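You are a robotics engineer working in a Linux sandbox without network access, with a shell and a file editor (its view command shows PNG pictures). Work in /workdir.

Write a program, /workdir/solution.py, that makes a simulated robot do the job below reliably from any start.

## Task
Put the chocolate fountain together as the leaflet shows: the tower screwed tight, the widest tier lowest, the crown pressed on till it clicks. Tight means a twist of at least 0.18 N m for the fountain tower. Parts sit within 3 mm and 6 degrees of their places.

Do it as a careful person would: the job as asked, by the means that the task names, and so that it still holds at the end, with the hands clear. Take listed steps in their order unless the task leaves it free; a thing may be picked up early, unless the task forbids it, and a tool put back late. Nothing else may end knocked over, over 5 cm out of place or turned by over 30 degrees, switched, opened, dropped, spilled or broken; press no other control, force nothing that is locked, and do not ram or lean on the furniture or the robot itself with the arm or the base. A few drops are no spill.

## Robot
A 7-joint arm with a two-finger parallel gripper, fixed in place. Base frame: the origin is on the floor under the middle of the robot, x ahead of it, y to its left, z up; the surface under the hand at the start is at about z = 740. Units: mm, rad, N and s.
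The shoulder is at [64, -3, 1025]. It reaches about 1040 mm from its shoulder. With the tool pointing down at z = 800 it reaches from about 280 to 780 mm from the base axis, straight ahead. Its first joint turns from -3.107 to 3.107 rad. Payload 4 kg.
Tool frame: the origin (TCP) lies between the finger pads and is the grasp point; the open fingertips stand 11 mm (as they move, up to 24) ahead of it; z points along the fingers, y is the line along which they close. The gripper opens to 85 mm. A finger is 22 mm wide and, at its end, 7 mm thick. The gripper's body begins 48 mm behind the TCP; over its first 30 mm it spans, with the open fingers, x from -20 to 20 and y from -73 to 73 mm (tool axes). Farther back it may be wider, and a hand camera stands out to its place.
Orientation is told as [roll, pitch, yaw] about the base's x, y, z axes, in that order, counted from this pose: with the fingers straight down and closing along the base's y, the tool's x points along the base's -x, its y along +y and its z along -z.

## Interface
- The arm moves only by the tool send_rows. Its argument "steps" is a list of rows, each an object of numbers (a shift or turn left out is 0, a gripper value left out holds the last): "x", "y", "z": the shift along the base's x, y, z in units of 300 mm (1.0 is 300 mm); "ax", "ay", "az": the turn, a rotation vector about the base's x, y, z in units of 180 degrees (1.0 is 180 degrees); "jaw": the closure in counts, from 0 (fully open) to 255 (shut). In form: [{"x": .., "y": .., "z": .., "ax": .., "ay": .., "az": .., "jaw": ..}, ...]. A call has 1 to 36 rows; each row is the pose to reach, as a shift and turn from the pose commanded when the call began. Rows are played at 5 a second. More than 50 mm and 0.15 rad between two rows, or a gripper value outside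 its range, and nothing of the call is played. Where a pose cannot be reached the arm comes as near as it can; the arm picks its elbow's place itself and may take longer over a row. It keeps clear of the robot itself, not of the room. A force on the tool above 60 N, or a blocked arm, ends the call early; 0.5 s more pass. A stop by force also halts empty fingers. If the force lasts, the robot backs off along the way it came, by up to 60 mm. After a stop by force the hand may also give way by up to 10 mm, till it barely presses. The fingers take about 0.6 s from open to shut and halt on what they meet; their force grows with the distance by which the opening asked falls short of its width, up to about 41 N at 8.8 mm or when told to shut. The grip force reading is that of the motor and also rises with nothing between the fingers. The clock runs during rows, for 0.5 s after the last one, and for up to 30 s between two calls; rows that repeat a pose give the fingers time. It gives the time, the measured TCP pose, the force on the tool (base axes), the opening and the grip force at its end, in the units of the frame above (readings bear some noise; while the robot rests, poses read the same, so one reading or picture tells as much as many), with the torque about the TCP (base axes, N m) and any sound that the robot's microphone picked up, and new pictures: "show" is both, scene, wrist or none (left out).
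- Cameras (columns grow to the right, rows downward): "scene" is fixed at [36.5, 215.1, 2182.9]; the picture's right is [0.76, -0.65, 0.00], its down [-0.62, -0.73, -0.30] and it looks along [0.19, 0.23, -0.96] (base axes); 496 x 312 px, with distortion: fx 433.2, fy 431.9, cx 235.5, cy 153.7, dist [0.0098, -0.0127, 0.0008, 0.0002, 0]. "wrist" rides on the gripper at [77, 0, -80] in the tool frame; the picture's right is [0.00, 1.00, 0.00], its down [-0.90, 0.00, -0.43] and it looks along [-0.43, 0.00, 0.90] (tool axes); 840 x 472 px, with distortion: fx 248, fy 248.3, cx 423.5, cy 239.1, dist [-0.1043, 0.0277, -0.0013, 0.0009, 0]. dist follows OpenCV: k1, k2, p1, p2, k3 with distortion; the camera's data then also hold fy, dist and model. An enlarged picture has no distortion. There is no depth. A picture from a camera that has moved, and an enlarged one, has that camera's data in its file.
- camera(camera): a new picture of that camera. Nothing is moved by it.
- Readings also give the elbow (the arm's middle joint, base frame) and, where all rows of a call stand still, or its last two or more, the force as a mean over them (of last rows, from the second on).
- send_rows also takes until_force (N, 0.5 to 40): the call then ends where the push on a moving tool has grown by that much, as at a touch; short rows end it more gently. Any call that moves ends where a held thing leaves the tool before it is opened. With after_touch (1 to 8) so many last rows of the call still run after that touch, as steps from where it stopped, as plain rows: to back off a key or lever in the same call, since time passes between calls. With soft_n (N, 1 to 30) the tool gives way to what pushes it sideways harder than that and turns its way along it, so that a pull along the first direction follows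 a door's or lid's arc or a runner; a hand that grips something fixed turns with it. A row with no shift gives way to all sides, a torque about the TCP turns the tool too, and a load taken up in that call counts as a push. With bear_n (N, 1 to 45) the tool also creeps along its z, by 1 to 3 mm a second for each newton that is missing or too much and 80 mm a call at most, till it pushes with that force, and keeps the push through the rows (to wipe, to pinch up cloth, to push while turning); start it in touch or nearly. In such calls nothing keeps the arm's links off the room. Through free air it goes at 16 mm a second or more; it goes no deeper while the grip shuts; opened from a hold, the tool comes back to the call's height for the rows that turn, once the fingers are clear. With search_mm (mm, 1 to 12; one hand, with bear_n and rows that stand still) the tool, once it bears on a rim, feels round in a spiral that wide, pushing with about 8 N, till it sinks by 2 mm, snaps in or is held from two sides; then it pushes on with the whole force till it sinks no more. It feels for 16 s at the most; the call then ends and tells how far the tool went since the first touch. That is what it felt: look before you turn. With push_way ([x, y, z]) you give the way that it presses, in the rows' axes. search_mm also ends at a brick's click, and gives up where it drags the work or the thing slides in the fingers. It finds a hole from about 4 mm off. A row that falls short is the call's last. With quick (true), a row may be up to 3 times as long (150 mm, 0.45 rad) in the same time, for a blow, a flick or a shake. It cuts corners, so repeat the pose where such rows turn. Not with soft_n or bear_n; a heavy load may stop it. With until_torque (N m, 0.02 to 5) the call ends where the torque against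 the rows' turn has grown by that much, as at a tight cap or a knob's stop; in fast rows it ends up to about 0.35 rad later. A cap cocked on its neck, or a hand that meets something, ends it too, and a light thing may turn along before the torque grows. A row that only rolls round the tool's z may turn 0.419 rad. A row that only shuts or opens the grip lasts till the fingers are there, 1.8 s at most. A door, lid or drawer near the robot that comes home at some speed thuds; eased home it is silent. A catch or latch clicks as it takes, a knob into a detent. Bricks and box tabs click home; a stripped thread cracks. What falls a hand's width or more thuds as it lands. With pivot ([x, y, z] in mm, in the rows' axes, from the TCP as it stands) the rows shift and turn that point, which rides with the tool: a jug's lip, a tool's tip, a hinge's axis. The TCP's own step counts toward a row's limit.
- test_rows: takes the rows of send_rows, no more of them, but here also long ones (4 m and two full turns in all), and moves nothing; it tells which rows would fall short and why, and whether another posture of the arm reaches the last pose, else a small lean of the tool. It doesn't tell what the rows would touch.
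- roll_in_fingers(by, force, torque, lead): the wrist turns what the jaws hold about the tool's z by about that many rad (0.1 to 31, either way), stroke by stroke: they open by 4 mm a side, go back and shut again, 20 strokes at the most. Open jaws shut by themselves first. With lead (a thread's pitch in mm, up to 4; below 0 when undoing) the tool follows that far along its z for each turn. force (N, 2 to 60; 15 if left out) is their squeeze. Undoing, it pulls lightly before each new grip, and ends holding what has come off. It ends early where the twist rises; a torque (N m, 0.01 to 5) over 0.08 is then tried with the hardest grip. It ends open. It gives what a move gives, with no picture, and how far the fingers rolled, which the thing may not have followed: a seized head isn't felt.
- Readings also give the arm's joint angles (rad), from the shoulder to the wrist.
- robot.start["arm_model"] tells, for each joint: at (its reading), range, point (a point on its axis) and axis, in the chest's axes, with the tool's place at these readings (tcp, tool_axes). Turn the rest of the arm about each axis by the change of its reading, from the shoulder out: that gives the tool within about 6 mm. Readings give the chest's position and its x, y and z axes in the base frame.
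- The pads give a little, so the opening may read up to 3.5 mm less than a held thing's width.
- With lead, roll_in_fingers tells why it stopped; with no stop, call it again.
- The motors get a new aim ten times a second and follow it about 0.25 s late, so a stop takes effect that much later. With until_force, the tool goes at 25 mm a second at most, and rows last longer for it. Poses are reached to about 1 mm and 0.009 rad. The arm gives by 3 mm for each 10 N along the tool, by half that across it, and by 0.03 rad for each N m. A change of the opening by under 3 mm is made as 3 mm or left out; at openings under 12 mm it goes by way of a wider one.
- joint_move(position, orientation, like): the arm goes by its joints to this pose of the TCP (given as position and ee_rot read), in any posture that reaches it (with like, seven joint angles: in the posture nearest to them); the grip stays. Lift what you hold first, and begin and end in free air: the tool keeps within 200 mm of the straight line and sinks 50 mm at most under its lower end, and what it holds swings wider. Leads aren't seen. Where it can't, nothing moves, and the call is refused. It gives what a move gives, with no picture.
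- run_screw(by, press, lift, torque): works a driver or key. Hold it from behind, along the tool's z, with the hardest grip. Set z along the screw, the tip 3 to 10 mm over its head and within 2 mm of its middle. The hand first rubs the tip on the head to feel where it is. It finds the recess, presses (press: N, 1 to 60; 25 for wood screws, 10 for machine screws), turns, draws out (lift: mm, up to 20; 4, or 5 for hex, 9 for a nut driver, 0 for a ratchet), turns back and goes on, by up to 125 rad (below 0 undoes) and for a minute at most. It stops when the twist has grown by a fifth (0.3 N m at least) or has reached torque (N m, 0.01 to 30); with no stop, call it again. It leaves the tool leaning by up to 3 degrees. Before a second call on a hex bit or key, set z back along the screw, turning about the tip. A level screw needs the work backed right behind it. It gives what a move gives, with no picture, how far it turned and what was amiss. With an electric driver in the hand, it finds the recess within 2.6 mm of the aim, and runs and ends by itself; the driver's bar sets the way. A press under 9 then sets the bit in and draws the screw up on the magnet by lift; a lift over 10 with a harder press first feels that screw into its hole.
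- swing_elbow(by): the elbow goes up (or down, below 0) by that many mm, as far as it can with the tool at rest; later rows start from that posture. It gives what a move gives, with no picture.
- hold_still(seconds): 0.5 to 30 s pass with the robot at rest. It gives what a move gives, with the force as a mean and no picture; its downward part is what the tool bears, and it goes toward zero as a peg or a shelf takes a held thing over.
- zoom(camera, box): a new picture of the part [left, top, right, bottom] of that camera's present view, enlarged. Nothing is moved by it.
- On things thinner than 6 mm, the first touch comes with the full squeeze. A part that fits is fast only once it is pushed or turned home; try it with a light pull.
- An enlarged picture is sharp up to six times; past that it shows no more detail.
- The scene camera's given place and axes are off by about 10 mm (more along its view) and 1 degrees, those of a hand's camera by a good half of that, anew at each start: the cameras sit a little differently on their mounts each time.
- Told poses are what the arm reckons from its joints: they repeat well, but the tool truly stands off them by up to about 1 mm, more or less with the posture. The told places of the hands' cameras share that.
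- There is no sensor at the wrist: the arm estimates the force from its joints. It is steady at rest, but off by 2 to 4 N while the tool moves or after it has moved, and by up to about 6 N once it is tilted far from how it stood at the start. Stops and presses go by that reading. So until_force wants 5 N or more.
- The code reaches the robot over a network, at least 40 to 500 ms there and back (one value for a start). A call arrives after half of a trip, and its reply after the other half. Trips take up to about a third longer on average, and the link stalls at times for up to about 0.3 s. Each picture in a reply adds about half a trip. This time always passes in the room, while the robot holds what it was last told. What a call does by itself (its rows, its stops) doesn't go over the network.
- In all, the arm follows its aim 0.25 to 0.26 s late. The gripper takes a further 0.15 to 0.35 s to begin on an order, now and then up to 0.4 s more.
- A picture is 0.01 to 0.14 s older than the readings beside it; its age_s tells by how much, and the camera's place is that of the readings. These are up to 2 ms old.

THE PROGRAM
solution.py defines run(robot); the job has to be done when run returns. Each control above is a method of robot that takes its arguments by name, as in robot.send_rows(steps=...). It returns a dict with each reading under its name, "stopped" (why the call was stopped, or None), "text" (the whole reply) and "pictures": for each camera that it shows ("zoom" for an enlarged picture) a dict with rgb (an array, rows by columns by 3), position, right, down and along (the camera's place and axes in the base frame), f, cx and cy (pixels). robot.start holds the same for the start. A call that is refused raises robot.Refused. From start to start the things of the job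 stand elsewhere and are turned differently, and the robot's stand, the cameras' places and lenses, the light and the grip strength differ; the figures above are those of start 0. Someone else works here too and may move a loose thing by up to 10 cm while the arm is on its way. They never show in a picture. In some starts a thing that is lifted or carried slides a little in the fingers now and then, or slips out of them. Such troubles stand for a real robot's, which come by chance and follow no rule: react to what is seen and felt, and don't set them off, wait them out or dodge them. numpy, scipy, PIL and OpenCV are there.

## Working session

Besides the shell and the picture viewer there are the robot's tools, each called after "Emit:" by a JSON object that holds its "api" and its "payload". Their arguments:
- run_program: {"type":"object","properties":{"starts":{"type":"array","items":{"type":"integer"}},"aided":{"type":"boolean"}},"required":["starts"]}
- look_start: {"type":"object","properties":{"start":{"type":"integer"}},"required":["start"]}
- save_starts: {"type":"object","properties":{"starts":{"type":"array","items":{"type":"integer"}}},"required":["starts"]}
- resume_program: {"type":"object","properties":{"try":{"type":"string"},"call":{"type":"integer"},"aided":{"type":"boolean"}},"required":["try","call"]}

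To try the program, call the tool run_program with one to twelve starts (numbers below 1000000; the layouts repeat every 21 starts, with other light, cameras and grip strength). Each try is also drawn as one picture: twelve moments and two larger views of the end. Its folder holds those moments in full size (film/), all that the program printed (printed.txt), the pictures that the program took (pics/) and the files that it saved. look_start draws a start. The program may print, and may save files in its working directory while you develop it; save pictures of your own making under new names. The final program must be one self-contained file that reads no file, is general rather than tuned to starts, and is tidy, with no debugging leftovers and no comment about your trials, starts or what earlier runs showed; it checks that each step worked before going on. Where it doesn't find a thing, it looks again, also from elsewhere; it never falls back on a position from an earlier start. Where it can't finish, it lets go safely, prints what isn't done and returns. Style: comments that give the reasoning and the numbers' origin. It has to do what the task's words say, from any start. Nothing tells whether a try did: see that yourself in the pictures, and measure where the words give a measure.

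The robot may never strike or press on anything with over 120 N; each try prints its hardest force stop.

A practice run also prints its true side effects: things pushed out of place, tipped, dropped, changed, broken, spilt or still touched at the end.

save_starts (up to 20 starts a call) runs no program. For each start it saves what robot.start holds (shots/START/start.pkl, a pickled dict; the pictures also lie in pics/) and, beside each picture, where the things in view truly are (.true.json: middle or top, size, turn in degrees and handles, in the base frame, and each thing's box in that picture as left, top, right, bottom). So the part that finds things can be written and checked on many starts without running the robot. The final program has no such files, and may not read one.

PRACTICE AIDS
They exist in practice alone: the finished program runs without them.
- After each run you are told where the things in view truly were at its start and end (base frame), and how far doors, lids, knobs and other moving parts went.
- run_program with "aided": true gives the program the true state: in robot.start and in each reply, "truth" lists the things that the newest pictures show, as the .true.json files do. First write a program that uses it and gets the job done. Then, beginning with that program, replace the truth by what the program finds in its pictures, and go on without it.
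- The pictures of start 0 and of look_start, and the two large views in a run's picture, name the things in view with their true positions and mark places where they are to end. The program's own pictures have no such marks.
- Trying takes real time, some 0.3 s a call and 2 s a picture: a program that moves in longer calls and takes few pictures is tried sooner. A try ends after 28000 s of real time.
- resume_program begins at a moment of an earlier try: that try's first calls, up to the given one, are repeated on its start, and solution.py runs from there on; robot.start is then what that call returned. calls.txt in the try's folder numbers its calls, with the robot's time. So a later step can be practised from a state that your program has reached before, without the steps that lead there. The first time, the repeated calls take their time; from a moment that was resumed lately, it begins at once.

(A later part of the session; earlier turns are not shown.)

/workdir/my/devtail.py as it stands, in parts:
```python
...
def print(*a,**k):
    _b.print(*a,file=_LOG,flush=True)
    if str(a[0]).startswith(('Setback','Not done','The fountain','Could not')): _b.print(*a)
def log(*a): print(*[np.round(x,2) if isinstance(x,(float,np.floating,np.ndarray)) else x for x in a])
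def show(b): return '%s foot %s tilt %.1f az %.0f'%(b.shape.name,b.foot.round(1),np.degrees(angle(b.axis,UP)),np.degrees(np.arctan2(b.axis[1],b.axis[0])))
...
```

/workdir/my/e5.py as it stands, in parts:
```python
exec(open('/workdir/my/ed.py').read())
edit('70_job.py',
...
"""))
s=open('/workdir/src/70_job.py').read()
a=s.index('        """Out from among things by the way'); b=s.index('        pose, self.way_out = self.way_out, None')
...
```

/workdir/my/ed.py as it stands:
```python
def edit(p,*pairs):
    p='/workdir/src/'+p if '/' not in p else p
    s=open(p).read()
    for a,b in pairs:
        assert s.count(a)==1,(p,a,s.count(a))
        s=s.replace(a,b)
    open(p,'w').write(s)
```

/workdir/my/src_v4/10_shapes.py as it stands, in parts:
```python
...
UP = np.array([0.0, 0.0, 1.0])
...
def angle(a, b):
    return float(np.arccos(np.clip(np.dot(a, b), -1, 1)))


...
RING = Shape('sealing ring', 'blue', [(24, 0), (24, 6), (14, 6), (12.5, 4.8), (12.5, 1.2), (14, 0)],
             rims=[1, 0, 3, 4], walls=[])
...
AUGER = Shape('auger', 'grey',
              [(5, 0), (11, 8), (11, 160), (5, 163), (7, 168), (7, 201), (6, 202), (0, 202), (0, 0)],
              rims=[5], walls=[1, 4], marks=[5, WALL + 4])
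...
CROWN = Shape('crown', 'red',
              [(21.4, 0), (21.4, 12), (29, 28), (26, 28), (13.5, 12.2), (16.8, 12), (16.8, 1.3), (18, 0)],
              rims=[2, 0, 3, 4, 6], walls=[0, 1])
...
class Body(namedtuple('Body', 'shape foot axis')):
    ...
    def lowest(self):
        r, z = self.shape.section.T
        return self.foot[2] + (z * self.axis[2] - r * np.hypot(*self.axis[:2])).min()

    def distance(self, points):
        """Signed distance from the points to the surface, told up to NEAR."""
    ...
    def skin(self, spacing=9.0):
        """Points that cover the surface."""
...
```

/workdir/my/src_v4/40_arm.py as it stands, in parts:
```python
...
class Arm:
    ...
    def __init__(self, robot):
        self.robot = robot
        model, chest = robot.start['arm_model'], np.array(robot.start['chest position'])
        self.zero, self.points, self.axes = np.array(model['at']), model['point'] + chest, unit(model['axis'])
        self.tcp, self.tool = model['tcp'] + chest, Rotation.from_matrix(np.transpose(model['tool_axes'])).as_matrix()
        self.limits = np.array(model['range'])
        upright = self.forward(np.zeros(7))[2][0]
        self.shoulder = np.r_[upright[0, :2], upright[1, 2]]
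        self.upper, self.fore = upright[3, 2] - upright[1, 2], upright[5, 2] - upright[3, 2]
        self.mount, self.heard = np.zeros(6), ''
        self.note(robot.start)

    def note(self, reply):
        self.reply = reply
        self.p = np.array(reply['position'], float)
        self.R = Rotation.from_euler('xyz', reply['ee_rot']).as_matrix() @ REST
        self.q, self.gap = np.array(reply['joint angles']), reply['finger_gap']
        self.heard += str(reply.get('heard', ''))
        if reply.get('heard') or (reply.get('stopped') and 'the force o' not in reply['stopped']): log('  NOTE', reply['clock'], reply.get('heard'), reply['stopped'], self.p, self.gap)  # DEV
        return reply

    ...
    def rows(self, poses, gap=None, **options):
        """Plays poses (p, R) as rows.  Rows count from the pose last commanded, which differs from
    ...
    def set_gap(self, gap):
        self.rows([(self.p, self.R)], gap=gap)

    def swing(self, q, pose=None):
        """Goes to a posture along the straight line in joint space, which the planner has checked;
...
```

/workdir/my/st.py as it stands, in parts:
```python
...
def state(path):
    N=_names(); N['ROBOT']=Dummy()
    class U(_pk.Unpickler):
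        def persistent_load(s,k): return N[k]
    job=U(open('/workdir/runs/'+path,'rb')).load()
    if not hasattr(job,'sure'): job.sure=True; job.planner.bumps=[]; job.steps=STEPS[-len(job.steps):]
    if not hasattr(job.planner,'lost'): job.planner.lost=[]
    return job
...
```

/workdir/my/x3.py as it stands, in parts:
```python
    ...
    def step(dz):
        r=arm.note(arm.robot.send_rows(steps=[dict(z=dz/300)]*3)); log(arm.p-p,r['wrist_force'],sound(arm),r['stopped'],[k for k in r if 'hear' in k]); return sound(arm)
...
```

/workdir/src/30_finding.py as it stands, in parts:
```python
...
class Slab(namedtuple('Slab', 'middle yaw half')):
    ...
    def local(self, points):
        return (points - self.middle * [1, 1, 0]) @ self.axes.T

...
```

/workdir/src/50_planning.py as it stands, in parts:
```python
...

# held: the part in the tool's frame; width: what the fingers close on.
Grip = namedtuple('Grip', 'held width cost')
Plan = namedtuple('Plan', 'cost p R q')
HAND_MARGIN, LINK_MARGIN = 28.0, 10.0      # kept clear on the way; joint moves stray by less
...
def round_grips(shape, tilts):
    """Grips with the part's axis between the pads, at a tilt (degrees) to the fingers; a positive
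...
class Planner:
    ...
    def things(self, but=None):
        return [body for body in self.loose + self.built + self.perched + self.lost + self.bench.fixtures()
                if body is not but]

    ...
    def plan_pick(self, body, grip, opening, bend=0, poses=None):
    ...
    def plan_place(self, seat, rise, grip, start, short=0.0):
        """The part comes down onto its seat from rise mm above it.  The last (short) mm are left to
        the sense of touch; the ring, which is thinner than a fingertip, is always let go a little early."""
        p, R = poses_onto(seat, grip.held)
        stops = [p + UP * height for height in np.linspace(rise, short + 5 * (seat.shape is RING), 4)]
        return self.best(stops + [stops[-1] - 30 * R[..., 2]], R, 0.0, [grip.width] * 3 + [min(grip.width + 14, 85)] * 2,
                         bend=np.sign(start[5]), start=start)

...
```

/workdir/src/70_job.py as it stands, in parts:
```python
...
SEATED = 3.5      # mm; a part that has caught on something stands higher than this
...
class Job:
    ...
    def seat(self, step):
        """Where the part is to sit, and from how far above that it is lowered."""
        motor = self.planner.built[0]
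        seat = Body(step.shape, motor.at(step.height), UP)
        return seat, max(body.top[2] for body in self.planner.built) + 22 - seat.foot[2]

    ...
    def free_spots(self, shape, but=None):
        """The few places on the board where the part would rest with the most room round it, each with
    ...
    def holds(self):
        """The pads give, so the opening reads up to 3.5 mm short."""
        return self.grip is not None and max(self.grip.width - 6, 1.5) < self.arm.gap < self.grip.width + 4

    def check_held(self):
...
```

```bash
cd /workdir && sed -n 230,490p src/70_job.py
```

```text
    def pose_for(self, seat):
        """The pose nearest to the present one at which the held part would sit there."""
        R = turn_onto(self.arm.R @ self.grip.held.axis, seat.axis) @ self.arm.R
        return seat.foot - R @ self.grip.held.foot, R

    def carry_to(self, seats, shorts=(3,), least=0.3):
        """Takes the part to rise mm over the handiest of the seats (body, rise), and gives that one.
        shorts: how far above its seat the hand may meet something, the lesser preferred."""
        planner = self.planner
        if not seats:
            raise NoWay('there is no free place on the board')
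        for _ in range(3):
            plans = [(planner.plan_place(*seat, self.grip, self.arm.q, short), seat, short) for seat in seats for short in shorts]
            plan, seat, _ = min(plans, key=lambda p: p[0].cost + p[2])
            planner.go(plan, self.grip.held)
            if self.measure_held(least) < 5:
                break
        return seat

    def lower(self, p, R, height):
        """Down to the pose and on till something is felt; slowly where the part meets its guide
        and its seat, as a stop takes a quarter of a second."""
        for above, stride, within in ((max(height - 38, 14), 2, 0), (14, 5, 0), (-6, 1.5, 6 + SEATED)):
            if self.arm.p[2] - p[2] > above + 2 and not self.feel_toward(p + above * UP, R, stride, within):
                break
        log('  down', (self.arm.reply['stopped'] or 'NO TOUCH')[:30], self.arm.p - p)  # DEV

    def let_go(self):
        """Opens and draws back; gives the part as it was left."""
        arm = self.arm
        body = self.grip.held.moved(arm.p, arm.R)
        arm.set_gap(min(self.grip.width + 14, 85))
        arm.line(arm.p - 45 * arm.R[:, 2], stride=12)
        self.grip = self.way_out = None
        return body

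    def set_down(self):
        """Stands the held part on a free spot of the board, even if it is not well seen in the fingers."""
        spot, rise = self.carry_to(self.free_spots(self.grip.held.shape), shorts=(3, 15), least=0)
        p, R = self.pose_for(spot)
        self.way_out = p + rise * UP, R
        self.lower(p, R, rise)
        self.check_held()
        body = self.let_go()
        self.planner.loose.append(self.planner.bench.rest(body.shape, body.middle, spot.axis))

    def sight_guide(self, step):
        """Measures where the stud or the tower stands, and comes back."""
        arm, planner = self.arm, self.planner
        guide = next(body for body in planner.built if body.shape is step.guide)
        rest = [body for body in planner.built if body is not guide]
        home = Plan(0, arm.p, arm.R, arm.q)
        views = self.scout.sight(guide, rest, self.grip.held)
        seen = best_fit(guide, views, rest, slack=(3, 3, 1.5), lean=0.005)
        log('  guide', seen.body.top - guide.top, seen.match, seen.marks)  # DEV
        dbg('guide', views, [seen.body], rest)  # DEV
        if seen.match < 0.35:
            raise Trouble('the motor is no longer where it was')
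        planner.shift_stack(seen.body.top - guide.top)
        planner.go(home, self.grip.held)

    def put_on(self, step):
        """Threads the held part onto its guide.  It is let go only once it is felt to touch at its
        seat's height; if it catches higher up, it is lifted, measured anew and then felt in."""
        arm = self.arm
        self.carry_to([self.seat(step)])
        self.sight_guide(step)
        seat, rise = self.seat(step)
        # The ring is snug on the stud and wedges if it is pushed; let go, it slides down by itself.
        play = 13 if step.shape is RING else SEATED
        arm.heard = ''
        for attempt in range(3):
            self.measure_held()
            p, R = self.pose_for(seat)
            self.way_out = p + rise * UP, R
            arm.line(p + (rise - 8) * UP, R, stride=4)
            truth(self, step.shape)  # DEV
            self.lower(p, R, rise)
            if attempt and arm.p[2] - p[2] > play and self.holds():
                arm.rows([(arm.p, arm.R)] * 5, bear_n=9, search_mm=4, push_way=[0, 0, -1])
                log('  search', arm.reply['stopped'], arm.p - p)  # DEV
                self.lower(np.r_[arm.p[:2], p[2]], arm.R, arm.p[2] - p[2])
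            self.check_held()
            if step.shape is not AUGER:         # which the tower hides by now
                self.measure_held()
            off = self.grip.held.moved(arm.p, arm.R).foot - seat.foot
            log('  part off', off, 'tilt', np.degrees(angle(arm.R @ self.grip.held.axis, UP)))  # DEV
            if -SEATED - 1 < off[2] < play and np.hypot(*off[:2]) < 5:
                if step.shape is CROWN:
                    self.press_home()
                self.planner.perched = [self.let_go()]
                return
            truth(self, step.shape)  # DEV
            self.pull_up(self.way_out[0] * UP + arm.p * (1 - UP))
        raise Trouble('the %s does not go down to its seat' % step.shape.name)

    def press_home(self):
        """Each further mm adds 3 N.  The crown clicks under 10 N, and slides in the fingers from 25."""
        arm = self.arm
        for _ in range(7):
            if 'snap' in arm.heard or 'click' in arm.heard:
                return
            arm.rows([(arm.p - 1.2 * UP, arm.R)] * 3)
            log('  press', arm.reply['wrist_force'], arm.heard)  # DEV
        raise Trouble('the crown does not click')

    def screw_home(self, tower):
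        """The tower stands on its thread's start; it is taken anew from above and turned till it is tight."""
        arm, tight = self.arm, False
        self.take(tower, TURNING_GRIP, 60, self.planner.plan_pick(tower, TURNING_GRIP, 60))
        for _ in range(5):          # the thread takes some 20 rad
            arm.note(arm.robot.roll_in_fingers(by=10, force=25, torque=TIGHT, lead=PITCH))
            log('  rolled', arm.reply['fingers rolled'], arm.reply['stopped'], arm.p)  # DEV
            tight = 'torque' in (arm.reply['stopped'] or '')
            if tight:
                break
        self.planner.perched = [self.let_go()]
        if not tight:
            raise Trouble('the tower does not get tight')

    def unscrew(self, tower):
        """A tower that has jammed on its thread is turned back till it comes off in the fingers."""
        arm = self.arm
        self.take(tower, TURNING_GRIP, 60, self.planner.plan_pick(tower, TURNING_GRIP, 60))
        for _ in range(4):
            arm.note(arm.robot.roll_in_fingers(by=-10, force=25, torque=0.42, lead=-PITCH))
            log('  unrolled', arm.reply['fingers rolled'], arm.reply['stopped'], arm.p, arm.gap)  # DEV
            if self.holds():
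                return arm.set_gap(0)
        self.planner.perched = [self.let_go()]
        raise Trouble('the tower does not come off its thread')

    def find_on_stack(self, step, views, least):
        """Looks for the part on the stack's axis, at its seat or caught higher up, and notes it as perched."""
        planner, (seat, rise) = self.planner, self.seat(step)
        seen = best_fit(seat, views, planner.built, slack=(1.5, 1.5, 5), lean=0.03, tries=8)
        if seen.match < least:
            fits = [fit(seat._replace(foot=seat.foot + h * UP), views, planner.built, (3, 3, 3), 0.08)
                    for h in np.arange(-THREAD, rise - 15, 4)]
            # The collars and the tower's own rims match a sleeve at many heights, so this asks for more.
            seen, least = max(fits, key=lambda f: f.merit), 0.72 if step.shape is SLEEVE else 0.55
        log('  on stack', seen.body.foot - seat.foot, np.degrees(angle(seen.body.axis, UP)), seen.match, seen.marks, seen.shown)  # DEV
        dbg('check', views, [seen.body], planner.built)  # DEV
        truth(self, step.shape)  # DEV
        if seen.match >= least:
            planner.perched = [seen.body]
        return seen.match >= least

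    def confirm(self, step):
        """Ticks off the perched part if it sits as it should, and tells so; the tower is screwed home first."""
        planner, seat = self.planner, self.seat(step)[0]
        if step.shape is TOWER and planner.perched[0].foot[2] < seat.foot[2] + SEATED:
            self.screw_home(planner.perched[0])
            seat = seat._replace(foot=seat.foot - THREAD * UP)
            if not self.find_on_stack(step._replace(height=TOWER_FOOT), self.scout.sight(seat, planner.built), 0.5):
                raise Trouble('the tower is not to be seen on the motor')
        if abs(planner.perched[0].foot[2] - seat.foot[2]) < SEATED and (step.shape is not CROWN or 'snap' in self.arm.heard):
            planner.perched = []
            planner.built.append(seat)
            self.steps.pop(0)
        return not planner.perched

    # ---- the whole

    def advance(self, step):
        if self.grip is None:
            self.fetch(step)
        elif self.grip.held.shape is not step.shape:
            self.set_down()
        if self.grip is None:
            return
        self.put_on(step)
        # It is looked at from where the hand is and, if that leaves doubt, from two sides.
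        seat = self.seat(step)[0]
        if not (self.find_on_stack(step, [self.arm.look(seat.skin(), 14)], 0.45) and self.confirm(step)
                or self.find_on_stack(step, self.scout.sight(seat, self.planner.built), 0.6) and self.confirm(step)):
            raise Trouble('the %s is not seen to sit right' % step.shape.name)

    def back_off(self):
        """Out from among things by the way that the hand came, with the fingers open unless they hold."""
        if self.grip is not None and not self.holds():
            self.give_up_grip()
        pose, self.way_out = self.way_out, None
        if pose is not None:
            self.arm.line(*pose, stride=6, until_force=20)

    def take_stock(self, tries):
        """At the start and after a setback nothing is taken for granted: the stack and the parts
        are looked for, from further places and with less doubt while any is missing."""
        planner, scout, step = self.planner, self.scout, self.steps[0]
        if not planner.built:
            scout.get_bearings()
        if self.grip is not None:
            scout.find_stack(scout.sweep(SURVEY_ROUNDS[0], self.grip.held))
            if tries > 2:
                self.set_down()
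            return
        self.arm.set_gap(85)
        views, wanted = [], [later.shape for later in self.steps]
        for places, least in zip(SURVEY_ROUNDS, (0.45, 0.42, 0.37)):
            views += scout.sweep(places)
            missing = scout.find_parts(views, wanted, least)
            if places is SURVEY_ROUNDS[0]:
                if (step.shape in missing and tries > 1
                        and self.find_on_stack(step, scout.sight(self.seat(step)[0], planner.built), 0.72)):
                    missing.remove(step.shape)
                    wanted.remove(step.shape)
                else:
                    planner.perched = []
            if not missing:
                break
        if planner.perched:
            self.confirm(step)

    def run(self):
        tries = 0
        while self.steps and tries < TRIES:
            step, left, tries = self.steps[0], len(self.steps), tries + 1
            try:
                if not self.sure:
                    checkpoint(self, step.shape.name)  # DEV
                    self.back_off()
                    self.take_stock(tries)
                    self.sure = True
                if len(self.steps) == left:
                    checkpoint(self, step.shape.name)  # DEV
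                    self.advance(step)
            except (Trouble, self.arm.robot.Refused) as trouble:
                print('Setback: %s.' % trouble)
                truth(self, None)  # DEV
                self.sure = self.sure and isinstance(trouble, Moved)
            tries = tries if len(self.steps) == left else 0
        self.finish()

    def finish(self):
        """Leaves nothing in the fingers and the hand clear, and tells what is not done."""
        for _ in range(3):
            try:
                self.back_off()
                if self.planner.surveyed:
                    self.scout.sweep(SURVEY_ROUNDS[0][:1], self.grip and self.grip.held)
                if self.grip is None:
                    break
                self.set_down()
            except (Trouble, self.arm.robot.Refused) as trouble:
                print('Could not draw back: %s.' % trouble)
        checkpoint(self, 'end')  # DEV
        print('Not done: ' + ', '.join(step.shape.name for step in self.steps) if self.steps else 'The fountain is together.')


def run(robot):
    Job(robot).run()
```

```bash
cd /workdir && cat my/rum.py my/rb.py my/drop.py my/cfg.py my/devtail.py my/build.py my/res.py my/dev.py my/st.py
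```

```text
from scipy.ndimage import minimum_filter

def resting_poses(shape, bench, things):
    """Middles and axes of all the ways in which a part may lie on the table or lean on the things.
    Let down at each place and in each direction, it stays where no small turn brings it lower."""
    step, table = min(6.0, shape.size / 6), bench.table
    pad = int(shape.size / step) + 2
    u, v = [np.arange(-half - pad * step, half + pad * step, step) for half in table.half]
    places = table.point(u[:, None], v)
    ground = bench.floor(places).astype(np.float32)
    for skin in (body.skin(step / 2) for body in things):
        cells = np.round((table.local(skin)[:, :2] - [u[0], v[0]]) / step).astype(int)
        np.maximum.at(ground, tuple(np.clip(cells, 0, np.array(ground.shape) - 1).T), skin[:, 2])
    n = int(shape.size / 4.5) + 1          # steps to a right angle, each moving the far edge by 7 mm
    tilt, azimuth = np.mgrid[:2 * n + 1, :4 * n] * np.pi / (2 * n)
    axes = heading(azimuth) * np.sin(tilt)[..., None] + UP * np.cos(tilt)[..., None]
    places = places[pad:-pad, pad:-pad]
    heights = np.zeros(axes.shape[:2] + places.shape[:2], np.float32)
    skin = Body(shape, -UP * shape.height / 2, UP).skin(step)
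    for k in np.ndindex(axes.shape[:2]):
        points = skin @ turn_onto(UP, axes[k]).T @ table.axes.T
        points = points[points[:, 2].argsort()]
        # Only the underside counts, and one point of it for every other cell is enough.
        points = points[np.unique(np.round(points[:, :2] / (2 * step)) @ [1, 1000], return_index=True)[1]]
        for (i, j), z in zip(np.round(points[:, :2] / step).astype(int) + pad, points[:, 2].tolist()):
            np.maximum(heights[k], ground[i:i + len(places), j:j + places.shape[1]] - z, out=heights[k])
    stable = heights < minimum_filter(heights, (3, 3, 1, 1), mode=['nearest', 'wrap', 'nearest', 'nearest']) + 0.5
    stable[[0, -1], 1:] = False            # straight up or down, the azimuth makes no difference
    t, a, i, j = np.nonzero(stable)
    return np.c_[places[i, j, :2], heights[stable]], axes[t, a]


def strange_edges(shape, middles, axes, view, known, count=32):
    """For many poses at once: the sum of the edges along the outline which the known bodies don't
    account for, and how many of its points are in sight."""
    shrink = int(np.clip(round(view.scale(middles.mean(0)) * min(3.0, shape.size / 12)), 1, 8))
    maps = view.edge_maps(shrink).copy()
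    depth = np.full(maps.shape[1:], np.inf, np.float32)
    last = np.array(depth.shape[::-1]) - 1
    for body in known:
        _, uv, normals, _ = view.edges_of(body, [other for other in known if other is not body], 400)
        x, y = np.clip(uv / shrink, 0, last).astype(int).T
        mask = np.zeros(maps.shape, np.uint8)
        mask[direction_bins(normals), y, x] = 1
        maps[maximum_filter(mask, 3, mode=['wrap', 'nearest', 'nearest']) > 0] = 0.0
        skin = body.skin(2.5)
        x, y = np.clip(view.pixel(skin) / shrink, 0, last).astype(int).T
        np.minimum.at(depth, (y, x), np.linalg.norm(skin - view.eye, axis=1))
    maps = maximum_filter(maps, (1, 3, 3))
    pixels = shrink * np.moveaxis(np.indices(depth.shape)[::-1], 0, -1).reshape(-1, 2)
    depth[~view.shows(view.eye + 300 * view.ray(pixels), 2 * shrink).reshape(depth.shape)] = 0
    # The outline depends only on the angle from which the axis is seen.
    body, outlines = Body(shape, -UP * shape.height / 2, UP), []
    for a in np.linspace(0.01, np.pi - 0.01, 25):
        points, tangents, _ = body.outline(450 * np.array([np.sin(a), 0, np.cos(a)]))
        outlines.append(np.stack([points, points + tangents])[:, np.linspace(0, len(points) - 1, count).astype(int)])
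    outlines, result = np.float32(outlines).reshape(25, -1, 3), []
    for middle, axis in zip(*(np.array_split(np.float32(x @ view.axes.T), len(axes) // 4000 + 1) for x in (middles - view.eye, axes))):
        cos = -(axis * middle).sum(1) / np.linalg.norm(middle, axis=1)
        side = np.float32(unit(np.cross(middle, axis)))
        c = middle[:, None] + outlines[np.round(np.arccos(np.clip(cos, -1, 1)) * 24 / np.pi).astype(int)] @ np.stack([np.cross(side, axis), side, axis], 1)
        uv = np.float32(view.f) * c[..., :2] / np.maximum(c[..., 2:], 1) + np.float32(view.centre)
        x, y = np.moveaxis(np.clip((uv[:, :count] / shrink).astype(int), 0, last), -1, 0)
        seen = np.linalg.norm(c[:, :count], axis=-1) < depth[y, x] + 8
        result.append(np.c_[(maps[(direction_bins(uv[:, count:] - uv[:, :count]) + 4) % 8, y, x] * seen).sum(1), seen.sum(1)])
    return np.vstack(result) / count

from scipy.ndimage import maximum_filter
def direction_bins(normals):
    return np.round(np.arctan2(normals[..., 1], normals[..., 0]) * 8 / np.pi).astype(int) % 8

def rummage(self, shape, T=None):
    t=time.time()
    middles, axes = resting_poses(shape, self.bench, self.known)
    print('  poses',len(axes),'%.1fs'%(time.time()-t))
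    total = np.zeros((len(axes), 2))
    for view in self.views:
        total += strange_edges(shape, middles, axes, view, self.known)
    merit = total[:, 0] / (total[:, 1] + 1)
    print('  scored %.1fs'%(time.time()-t))
    if T is not None:
        d=np.linalg.norm(middles-T[0],axis=1); e=np.abs(np.degrees(np.arccos(axes[:,2]))-T[1]); ok=(d<12)&(e<15)
        if ok.any(): i=np.flatnonzero(ok)[merit[ok].argmax()]; print('  true cand',ok.sum(),'d %.0f e %.0f merit %.2f n %.1f rank %d'%(d[i],e[i],merit[i],total[i,1],(merit>merit[i]).sum()))
        else: print('  no true cand')
    fits=[]
    for _ in range(10):
        i = merit.argmax(); m=merit[i]
        body = Body(shape, middles[i] - axes[i] * shape.height / 2, axes[i])
        merit[(np.linalg.norm(middles - middles[i], axis=1) < 15) & (axes @ axes[i] > 0.95)] = 0
        views = sorted(self.views, key=lambda view: -len(view.edges_of(body, self.known)[0]))[:4]
        fits.append(best_fit(body, views, self.known, (5, 5, 5), 0.1, tries=4))
        f=fits[-1]; print('   %.2f -> %.2f %.2f %.2f'%(m,f.merit,f.match,f.shown),f.body.middle.round(),'tilt %.0f'%np.degrees(angle(f.body.axis,UP)),'' if T is None else 'E%.0f'%np.linalg.norm(f.body.middle-T[0]))
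    print('  done %.1fs'%(time.time()-t))
    return max(fits,key=lambda f:f.merit)
# rummage bench: rb.py RUN_start ...   uses the first full (3 round) survey after the last drop
exec(open('/workdir/my/bench.py').read())
if os.path.exists('/workdir/my/rum.py') and not hasattr(Search,'rummage'): exec(open('/workdir/my/rum.py').read()); Search.rummage=rummage
def case(d):
    L=lines(d); k=max(i for i,l in enumerate(L) if l.startswith('LANDED')); m=re.match(r'LANDED (.*?) \[(.*?)\] .* tilt (\d+)',L[k]); T=(np.array(eval(m[2])),int(m[3])); sh=SHAPES[m[1]]
    P=[]
    for l in L[k:]:
        m=re.search(r'dbg (\d+) survey',l)
        if m: P.append(m[1])
        m=re.match(r'== checkpoint (\d+)',l)
        if m and P: return sh,T,P,int(m[1])
if __name__=='__main__':
  for a in sys.argv[1:]:
    d,_,r=a.partition(':'); sh,T,P,n=case(d); p=P[int(r or -1)]
    V,B,_=load_dbg('/workdir/runs/%s/dbg/%s_survey.pkl'%(d,p)); pl=state('%s/state_%03d.pkl'%(d,n)).planner
    known=[b for b in B if not (b.shape is sh and np.linalg.norm(b.middle-T[0])<20)]+pl.bench.fixtures()[2:]
    print(d,sh.name,T,len(V),'views')
    S=Search(V,pl.bench,known); f=S.rummage(sh,T)
    sheet([draw(v,[f.body],known) for v in V],3,'my/r_%s.png'%d,0.6)

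# practice only: lets parts fall on the way, to exercise the recovery
_go=Planner.go; _JOB=[]; _DONE=set()
_init=Job.__init__
def _i(self,robot):
    _init(self,robot); _JOB.append(self); self.rng=np.random.default_rng(int(abs(robot.start['pictures']['scene']['position'][0])*1000)+SALT)
Job.__init__=_i
def go(self,plan,held=None):
    job=_JOB[0]; arm=self.arm; key=len(job.steps)
    if held is None or key in _DONE or held.shape is not job.steps[0].shape or not np.isfinite(plan.cost): return _go(self,plan,held)
    _DONE.add(key)
    if job.rng.random()>CHANCE.get(held.shape,CHANCE[None]): return _go(self,plan,held)
    qs=[arm.q]+list(self.route(plan,held)); Q=np.vstack([np.linspace(a,b,int(np.abs(b-a).max()/0.05)+2)[1:] for a,b in zip(qs,qs[1:])])
    P,R,_=arm.forward(Q); n=int(job.rng.uniform(*SPAN)*len(Q))
    k=0
    for q in qs[1:]:
        j=int(np.argmin(np.abs(Q-q).sum(1)))
        if j<n-3: arm.swing(q); k=j
    if n-3>k: arm.swing(Q[n-3])
    k=max(n-3,k)+1
    log('DROP',held.shape.name,'at',held.moved(P[min(n,len(P)-1)],R[min(n,len(P)-1)]).middle,'frac',n/len(Q),'motor',self.built[0].foot)
    arm.rows([(P[min(i,len(P)-1)],R[min(i,len(P)-1)]) for i in range(k,k+4)],gap=min(job.grip.width+10,85))
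    arm.robot.hold_still(seconds=2)
    arm.set_gap(0)
    T=arm.robot.camera(camera='scene').get('truth',[])
    for t in T:
        if t['name'].endswith(held.shape.name) and (held.shape.name!='wide tier' or t['name']=='wide tier'): print('LANDED',t['name'],t['centre'],t['foot_top_z'],'tilt',t['tilt'])
    raise Trouble('practice drop of the %s'%held.shape.name)
Planner.go=go
_tr=truth
def truth(job,shape):
    if shape is None: return _tr(job,job.steps[0].shape)
SALT=1; SPAN=(0.05,0.95); CHANCE={None:0.6,SLEEVE:0.4}

# ---- development helpers
np.set_printoptions(precision=2,suppress=True,linewidth=170)
import time as _time
_T0=_time.time(); _N=[0]
import builtins as _b
_LOG=open('log.txt','a')
def print(*a,**k):
    _b.print(*a,file=_LOG,flush=True)
    if str(a[0]).startswith(('Setback','Not done','The fountain','Could not')): _b.print(*a)
def log(*a): print(*[np.round(x,2) if isinstance(x,(float,np.floating,np.ndarray)) else x for x in a])
def show(b): return '%s foot %s tilt %.1f az %.0f'%(b.shape.name,b.foot.round(1),np.degrees(angle(b.axis,UP)),np.degrees(np.arctan2(b.axis[1],b.axis[0])))
def dbg(name,views,bodies,others=()):
    import pickle,os
    os.makedirs('dbg',exist_ok=True)
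    _N[0]+=1
    for k,view in enumerate(views):
        im=view.rgb.copy()
        for b in bodies:
            _,uv,_,_=view.edges_of(b,[o for o in list(bodies)+list(others) if o is not b],96)
            for q in uv: cv2.circle(im,tuple(np.round(q*16).astype(int)),12,(0,255,0),-1,cv2.LINE_AA,4)
        cv2.imwrite('dbg/%03d_%s%d.jpg'%(_N[0],name,k),im[...,::-1])
    pk=lambda b:None if b is None else (b.shape.name,b.foot,b.axis)
    pickle.dump(dict(views=[dict(pic=dict(rgb=cv2.imencode('.png',v.rgb)[1],position=v.told_eye,right=v.told_axes[0],down=v.told_axes[1],along=v.told_axes[2],f=v.f,cx=v.centre[0],cy=v.centre[1]),tool=v.tool,gap=v.gap,mount=v.mount.copy(),held=pk(v.held)) for v in views],bodies=[pk(b) for b in bodies],others=[pk(b) for b in others]),open('dbg/%03d_%s.pkl'%(_N[0],name),'wb'))
    print('    [dbg %03d %s]'%(_N[0],name))
def truth(job,shape):
    if 'truth' not in job.arm.robot.start: return
    T=job.arm.robot.camera(camera='wrist').get('truth',[])
    for t in T:
        if shape is None or shape.name in t['name'] and (shape.name!='wide tier' or t['name']=='wide tier') or 'motor' in t['name']: print('  TRUTH',t['name'],t['centre'],t['foot_top_z'],'tilt',t['tilt'],'yaw',t['yaw'])
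def sound(arm): return [l for l in arm.reply['text'].splitlines() if any(w in l for w in ('sound','heard','click','thud'))]
import pickle as _pk
class Counter:
    def __init__(s,robot,n=0): s._r=robot; s.n=n; s.start=robot.start; s.Refused=robot.Refused
    def __getattr__(s,k):
        f=getattr(s._r,k)
        def g(**kw):
            s.n+=1; return f(**kw)
        return g
def _names():
    d={k:v for k,v in globals().items() if isinstance(v,(type,Shape)) and k not in('tier','Rotation')}
    d.update({'T%d'%i:t for i,t in enumerate(TIERS)}); return d
def checkpoint(job,name):
    ids={id(v):k for k,v in _names().items()}
    class P(_pk.Pickler):
        def persistent_id(s,o): return 'ROBOT' if isinstance(o,Counter) else ids.get(id(o))
    n=job.arm.robot.n
    with open('state_%03d.pkl'%n,'wb') as f: P(f).dump(job)
    print('== checkpoint',n,name,'t=%.0f'%job.arm.reply.get('clock',0),'real %.0f'%(_time.time()-_T0))
def restore(robot,path):
    N=_names(); N['ROBOT']=Counter(robot,int(path[-7:-4]))
    class U(_pk.Unpickler):
        def persistent_load(s,k): return N[k]
    job=U(open(path,'rb')).load()
    if not hasattr(job,'sure'): job.sure=job._sure; job.planner.bumps=[]; job.steps=STEPS[-len(job.steps):]
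    if not hasattr(job.planner,'lost'): job.planner.lost=[]
    return job
_run=run
def run(robot): _run(Counter(robot))
import glob,sys
s=''.join(open(f).read() for f in sorted(glob.glob('/workdir/src/*.py')))
if 'final' in sys.argv: s=''.join(l for l in s.splitlines(True) if '# DEV' not in l)
else:
    s+=open('/workdir/my/devtail.py').read()
    for a in sys.argv[1:]: s+='\n'+open(a).read()
compile(s,'solution.py','exec'); open('/workdir/solution.py','w').write(s); print(len(s.splitlines()),'lines')
def run(robot):
    job=restore(robot,open('/workdir/my/resume.txt').read().strip())
    job.run()
# development helpers: loads the sources and draws overlays
import glob,pickle,sys,os,time
for _f in sorted(glob.glob('/workdir/src/*.py')): exec(compile(open(_f).read(),_f,'exec'))
np.set_printoptions(precision=2,suppress=True,linewidth=170)
def draw(view,bodies,others=(),crop=None,col=(0,255,0),im=None):
    im=view.rgb.copy() if im is None else im
    for b in bodies:
        _,uv,_,_=view.edges_of(b,[o for o in list(bodies)+list(others) if o is not b],96)
        for q in uv: cv2.circle(im,tuple(np.round(q*16).astype(int)),10,col,-1,cv2.LINE_AA,4)
    return im
def sheet(ims,cols,name='my/m.png',sc=1):
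    ims=[cv2.resize(i,None,fx=sc,fy=sc,interpolation=cv2.INTER_AREA) if sc!=1 else i for i in ims]
    H=max(i.shape[0] for i in ims);W=max(i.shape[1] for i in ims)
    ims=[cv2.copyMakeBorder(i,0,H-i.shape[0],0,W-i.shape[1],0) for i in ims]
    while len(ims)%cols: ims.append(np.zeros_like(ims[0]))
    cv2.imwrite('/workdir/'+name,np.vstack([np.hstack(ims[i:i+cols]) for i in range(0,len(ims),cols)])[...,::-1])
def label(im,t): im=np.ascontiguousarray(im); cv2.putText(im,t,(4,18),0,.6,(255,255,0),2); return im
def show(b): return '%s foot %s tilt %.1f az %.0f'%(b.shape.name,b.foot.round(1),np.degrees(angle(b.axis,UP)),np.degrees(np.arctan2(b.axis[1],b.axis[0])))
def edge_stats(body,views,others=(),reach=2):
    out={}
    for v in views:
        P,uv,n,lab=v.edges_of(body,others,96)
        if len(uv)<3: continue
        off,st=v.find_steps(uv,n,max(3,int(reach*v.scale(body.middle))))
        d=P-body.foot; rad=unit(d-np.outer(d@body.axis,body.axis))
        G=np.c_[((v.pixel(P+.1*rad)-uv)*n).sum(1),((v.pixel(P+.1*body.axis)-uv)*n).sum(1)]*10
        for l in set(lab): out.setdefault(l,[]).append(np.c_[G,off,st][lab==l])
    for l in sorted(out):
        A=np.vstack(out[l]); x=np.zeros(2)
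        for _ in range(20):
            r=A[:,2]-A[:,:2]@x; w=np.minimum(A[:,3],.2)/(1+(r/1.0)**2); x=np.linalg.solve(A[:,:2].T@(A[:,:2]*w[:,None])+1e-2*np.eye(2),A[:,:2].T@(w*A[:,2]))
        print('   edge',l,body.shape.section[l%100],'-> ',body.shape.section[l%100]+x,'n',len(A),'inl %.2f'%np.mean((abs(r)<1.2)&(A[:,3]>.03)),'str %.2f'%np.median(A[:,3]))
SHAPES={'fountain motor':MOTOR,'fountain bowl':BOWL,'sealing ring':RING,'spiral auger':AUGER,'spacer sleeve':SLEEVE,'fountain tower':TOWER,'fountain crown':CROWN,**{t.name:t for t in TIERS}}
MOUNT0=np.array([8.1,4.45,-5.3,*np.radians([-.11,.28,.1])])
def view_of(z,gap=85,mount=MOUNT0):
    R=np.c_[z['right'],z['down'],z['along']]@CAMERA_AXES; R=Rotation.from_matrix(R).as_matrix()
    return View(z,(np.array(z['position'])-R@CAMERA_AT,R),gap,mount)
def log(*a): print(*[np.round(x,2) if isinstance(x,(float,np.floating,np.ndarray)) else x for x in a])
BY={k.name:k for k in list(SHAPES.values())+list(FIXTURES)}
def load_dbg(f):
    D=pickle.load(open(f,'rb')); B=lambda t:None if t is None else Body(BY[t[0]],t[1],t[2]); V=[]
    for v in D['views']:
        pic=dict(v['pic']); pic['rgb']=cv2.imdecode(pic['rgb'],1); V.append(View(pic,v['tool'],v['gap'],v['mount'])); V[-1].held=B(v['held'])
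    return V,[B(t) for t in D['bodies']],[B(t) for t in D['others']]
def dbg(*a): pass
# offline: sources + restore of a saved state
exec(open('/workdir/my/dev.py').read())
import pickle as _pk
class Dummy:
    start={}; Refused=type('Refused',(Exception,),{}); n=0
def _names():
    d={k:v for k,v in globals().items() if isinstance(v,(type,Shape)) and k not in('tier','Rotation')}
    d.update({'T%d'%i:t for i,t in enumerate(TIERS)}); return d
def state(path):
    N=_names(); N['ROBOT']=Dummy()
    class U(_pk.Unpickler):
        def persistent_load(s,k): return N[k]
    job=U(open('/workdir/runs/'+path,'rb')).load()
    if not hasattr(job,'sure'): job.sure=True; job.planner.bumps=[]; job.steps=STEPS[-len(job.steps):]
    if not hasattr(job.planner,'lost'): job.planner.lost=[]
    return job
def truth(*a): pass
def checkpoint(*a): pass
```

```bash
cd /workdir && cp -r src my/src_v5 && cat > /tmp/e1.py <<'EOF'
exec(open('/workdir/my/ed.py').read())
edit('/workdir/src/40_arm.py',
("""        self.mount, self.heard = np.zeros(6), ''
""","""        self.mount, self.heard, self.slipped = np.zeros(6), '', False
"""),
("""        self.heard += str(reply.get('heard', ''))
""","""        self.heard += str(reply.get('heard', ''))
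        self.slipped |= 'left the tool' in (reply.get('stopped') or '')
"""),
("""        self.rows([(self.p, self.R)], gap=gap)
""","""        self.rows([(self.p, self.R)], gap=gap)
        self.slipped = False
"""))
edit('/workdir/src/50_planning.py',
("""# held: the part in the tool's frame; width: what the fingers close on.
Grip = namedtuple('Grip', 'held width cost')
""","""class Grip(namedtuple('Grip', 'held width cost')):
    \"\"\"held: the part in the tool's frame; width: what the fingers close on.\"\"\"

    @property
    def shut(self):
        \"\"\"The opening to ask for: the hardest grip, save that this would squash the rubber ring oval.\"\"\"
        return self.width - 4.5 if self.held.shape is RING else 0.0


"""))
edit('/workdir/src/70_job.py',
("""        arm.set_gap(0)
        log('  gap'""","""        arm.set_gap(grip.shut)
        log('  gap'"""),
("""        return self.grip is not None and max(self.grip.width - 6, 1.5) < self.arm.gap < self.grip.width + 4
""","""        grip, arm = self.grip, self.arm
        return grip is not None and not arm.slipped and max(grip.width - 6, grip.shut + 0.8, 1.5) < arm.gap < grip.width + 4
"""),
("""        if abs(planner.perched[0].foot[2] - seat.foot[2]) < SEATED and (step.shape is not CROWN or 'snap' in self.arm.heard):
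""","""        part = planner.perched[0]
        off = part.foot - seat.foot
        if (max(abs(off[2]), np.hypot(*off[:2])) < SEATED and angle(part.axis, UP) < 0.12
                and (step.shape is not CROWN or 'snap' in self.arm.heard)):
"""))
EOF
python3 /tmp/e1.py; grep -h "NOTE" runs/03*/log.txt | sed 's/[0-9.]\+/N/g' | cut -c1-150 | sort | uniq -c | sort -rn | head -20; grep -h "on stack" runs/031*/log.txt | awk '{print}' | python3 -c "
import sys,re,numpy as np
A=[]
for l in sys.stdin:
    v=[float(x) for x in re.findall(r'-?\d+\.?\d*',l)]
    A.append(v)
A=np.array(A); ok=A[:,4]>0.45
print(len(A),ok.sum(), np.sort(np.hypot(A[ok,0],A[ok,1]))[-8:], np.sort(A[ok,3])[-8:])
"
```

```text
     14   NOTE N None the twist at the wrist rose to the torque asked for [ N  N N] N
      5   NOTE N snap stopped in row N: the force on the tool changed by as much as was asked; the commanded pose now lies on the row's line, as far along as 
      5   NOTE N snap None [ N  N N] N
      4   NOTE N None stopped in row N: the held thing left the tool; the commanded pose is now the measured one [N N N] N
      2   NOTE N thud None [N N N] N
      2   NOTE N thud None [ N  N N] N
      2   NOTE N thud None [ N   N N] N
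      1   NOTE N thud, thud None [ N  N N ] N
      1   NOTE N thud the held thing left the tool; the commanded pose is now the measured one [N N N] N
      1   NOTE N thud the held thing left the tool; the commanded pose is now the measured one [ N  N N] N
      1   NOTE N thud None [N N N ] N
      1   NOTE N snap None [ N  N N ] N
      1   NOTE N snap None [ N   N N ] N
      1   NOTE N None the held thing left the tool; the commanded pose is now the measured one [N N N] N
      1   NOTE N None the held thing left the tool; the commanded pose is now the measured one [ N  N N] N
162 162 [1.45499141 1.4689452  1.57835357 1.59552499 1.63248277 1.7149344
 1.7664654  2.0041956 ] [ 2.8   2.95  3.    3.29  3.49  3.61  4.1  20.29]
```

```bash
cd /workdir && cat > /tmp/a1.py <<'EOF'
exec(open('/workdir/my/st.py').read())
job=state('032_start32/state_181.pkl'); pl=job.planner
b=[x for x in pl.loose if x.shape is AUGER][0]; print(show(b), pl.bench.board.local(b.foot), pl.bench.board.local(b.top), b.lowest())
for o in pl.things(b): 
    d=b.distance(o.skin()).min()
    if d<80: print('  near',show(o),d)
step=job.steps[0]
for g in round_grips(AUGER,(0,30,45,60,75,90,105,120)):
    t=np.degrees(np.arctan2(g.held.axis[0],-g.held.axis[2]))
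    r=[pl.plan_pick(b,g,g.width+9,bend) for bend in (1,-1)]
    print('%.0f'%t,g.held.foot,g.cost,[x.cost for x in r],[pl.plan_place(*job.seat(step),g,x.q).cost for x in r],[pl.plan_place(*job.free_spots(AUGER)[0],g,x.q).cost for x in r])
EOF
python3 /tmp/a1.py; grep -A12 "DROP auger" runs/032_start32/log.txt | cut -c1-200 | head -30
```

```text
auger foot [515.2 314.5 762.8] tilt 88.1 az -166 [155.26  64.24 762.76] [  50.93 -108.6   769.34] 752.0249181423758
  near wide tier foot [413.9 184.3 752.5] tilt 0.8 az -105 36.0
  near spacer sleeve foot [231.5 290.9 752. ] tilt 2.3 az 25 66.730804
  near motor foot [346.  364.7 752. ] tilt 0.0 az 0 1.0
  near bowl foot [346.  364.7 837. ] tilt 0.0 az 0 62.0
  near holder foot [606.8 295.2 752. ] tilt 0.0 az 0 70.21396
  near peg foot [545.7 354.3 752. ] tilt 0.0 az 0 36.619667
0 [  0.     0.   206.08] 0.19047619047619047 [np.float64(inf), np.float64(inf)] [np.float64(inf), np.float64(inf)] [np.float64(0.8017761007955031), np.float64(0.8017761007955031)]
0 [  0.     0.   210.08] 0.5714285714285714 [np.float64(inf), np.float64(inf)] [np.float64(inf), np.float64(inf)] [np.float64(0.8084682206311397), np.float64(0.8084682206311397)]
30 [-98.51   0.   183.71] 0.38095238095238093 [np.float64(inf), np.float64(inf)] [np.float64(1.0514373323460824), np.float64(1.5317603415677248)] [np.float64(0.705828469488983), np.float64(1.201727292846863)]
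30 [-100.51    0.    187.17] 0.7619047619047619 [np.float64(inf), np.float64(inf)] [np.float64(0.7554818841994456), np.float64(1.2279074929918672)] [np.float64(0.8135994473073369), np.float64(1.2054378926569889)]
45 [-139.69    0.    152.77] 0.19047619047619047 [np.float64(inf), np.float64(inf)] [np.float64(1.0508472928116084), np.float64(1.4320355572230874)] [np.float64(0.6856640629742546), np.float64(0.8067990657539875)]
45 [-142.52    0.    155.6 ] 0.5714285714285714 [np.float64(inf), np.float64(inf)] [np.float64(0.7412966161248855), np.float64(1.1254454284295365)] [np.float64(0.6859262763618196), np.float64(0.8112883540953253)]
45 [-137.19    0.    155.27] 1.2714285714285714 [np.float64(inf), np.float64(inf)] [np.float64(1.0490070602077182), np.float64(1.431908981109168)] [np.float64(0.6845790094890093), np.float64(0.7996532775264201)]
45 [-140.02    0.    158.1 ] 1.5571428571428572 [np.float64(inf), np.float64(inf)] [np.float64(0.7394402504174997), np.float64(1.1252660681398128)] [np.float64(0.6848482587619001), np.float64(0.8041515528864026)]
60 [-170.63    0.    111.59] 0.38095238095238093 [np.float64(inf), np.float64(inf)] [np.float64(0.9423436357409261), np.float64(1.3341835108710438)] [np.float64(0.7463225645918256), np.float64(0.6096963736733684)]
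60 [-174.09    0.    113.59] 0.7619047619047619 [np.float64(inf), np.float64(inf)] [np.float64(0.6321364972819109), np.float64(1.0266218861255418)] [np.float64(0.7431706459437086), np.float64(0.6147759287482574)]
60 [-168.46    0.    115.34] 0.9857142857142858 [np.float64(inf), np.float64(inf)] [np.float64(0.9433014658817248), np.float64(1.3361600355401595)] [np.float64(0.7496855599475898), np.float64(0.6055618065336109)]
60 [-171.93    0.    117.34] 1.2714285714285714 [np.float64(inf), np.float64(inf)] [np.float64(0.6320780341967113), np.float64(1.0275262728920227)] [np.float64(0.7465542306868241), np.float64(0.6106345379331584)]
75 [-188.81    0.     63.67] 0.38095238095238093 [np.float64(inf), np.float64(inf)] [np.float64(1.055369330824399), np.float64(1.055369330824399)] [np.float64(1.0787105355329574), np.float64(1.0787105355329574)]
75 [-192.68    0.     64.7 ] 0.7619047619047619 [np.float64(inf), np.float64(inf)] [np.float64(0.742575816758125), np.float64(0.742575816758125)] [np.float64(1.070929097720671), np.float64(1.070929097720671)]
75 [-187.56    0.     68.33] 0.9857142857142858 [np.float64(inf), np.float64(inf)] [np.float64(1.0624824242862374), np.float64(1.0624824242862374)] [np.float64(1.0927671442984062), np.float64(1.0927671442984062)]
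75 [-191.43    0.     69.37] 1.3666666666666667 [np.float64(inf), np.float64(inf)] [np.float64(0.745752307991672), np.float64(0.745752307991672)] [np.float64(1.0564450091160795), np.float64(1.0564450091160795)]
90 [-193.      0.     13.08] 1.1904761904761905 [np.float64(inf), np.float64(inf)] [np.float64(1.5394644339442336), np.float64(1.5394644339442336)] [np.float64(3.105545554356644), np.float64(3.105545554356644)]
90 [-197.      0.     13.08] 1.5714285714285714 [np.float64(inf), np.float64(inf)] [np.float64(1.1713882979529016), np.float64(1.1713882979529016)] [np.float64(3.0294770337703945), np.float64(3.0294770337703945)]
90 [-193.      0.     18.08] 1.8904761904761904 [np.float64(inf), np.float64(inf)] [np.float64(1.5215265061336303), np.float64(1.5215265061336303)] [np.float64(3.3399412954063754), np.float64(3.3399412954063754)]
90 [-197.      0.     18.08] 2.2714285714285714 [np.float64(inf), np.float64(inf)] [np.float64(1.1901461484920492), np.float64(1.1901461484920492)] [np.float64(3.2501196042794986), np.float64(3.2501196042794986)]
105 [-184.49    0.    -36.36] 1.0 [np.float64(inf), np.float64(inf)] [np.float64(inf), np.float64(inf)] [np.float64(inf), np.float64(inf)]
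105 [-188.36    0.    -37.39] 1.380952380952381 [np.float64(inf), np.float64(inf)] [np.float64(2.0788076797023263), np.float64(2.0788076797023263)] [np.float64(inf), np.float64(inf)]
105 [-184.56    0.    -31.38] 1.7 [np.float64(inf), np.float64(inf)] [np.float64(inf), np.float64(inf)] [np.float64(inf), np.float64(inf)]
105 [-188.43    0.    -32.41] 2.0809523809523807 [np.float64(inf), np.float64(inf)] [np.float64(2.0685691678663027), np.float64(2.0685691678663027)] [np.float64(inf), np.float64(inf)]
120 [-165.41    0.    -82.42] 1.0 [np.float64(inf), np.float64(inf)] [np.float64(inf), np.float64(inf)] [np.float64(inf), np.float64(inf)]
120 [-168.87    0.    -84.42] 1.2857142857142858 [np.float64(inf), np.float64(inf)] [np.float64(inf), np.float64(inf)] [np.float64(inf), np.float64(inf)]
120 [-165.41    0.    -77.42] 1.7 [np.float64(inf), np.float64(inf)] [np.float64(inf), np.float64(inf)] [np.float64(inf), np.float64(inf)]
120 [-168.87    0.    -79.42] 1.9857142857142858 [np.float64(inf), np.float64(inf)] [np.float64(3.314237748058347), np.float64(2.8520269792396435)] [np.float64(inf), np.float64(inf)]
DROP auger at [ 506.05  307.63 1065.24] frac 0.27 motor [345.4  364.39 752.  ]
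  NOTE 406.0 thud None [ 485.   304.4 1191.4] 24.8
LANDED spiral auger [417.0, 291.0, 763.0] [748.0, 778.0] tilt 90
Setback: practice drop of the auger.
  TRUTH fountain motor [347.0, 365.0, 806.0] [752.0, 860.0] tilt 0 yaw -46.0
  TRUTH spiral auger [417.0, 291.0, 763.0] [748.0, 778.0] tilt 90 yaw -76.0
== checkpoint 170 auger t=410 real 473
stack 0.57 0.78 [ 0.62  0.31 -0.22]
  found auger foot [515.2 314.5 762.8] tilt 88.1 az -166 0.7
missing []
    [dbg 029 survey]
== checkpoint 181 auger t=427 real 501
grip wide tier False 0.86 tilt 0.0 [ 0.    0.   42.12] open 62.4
```

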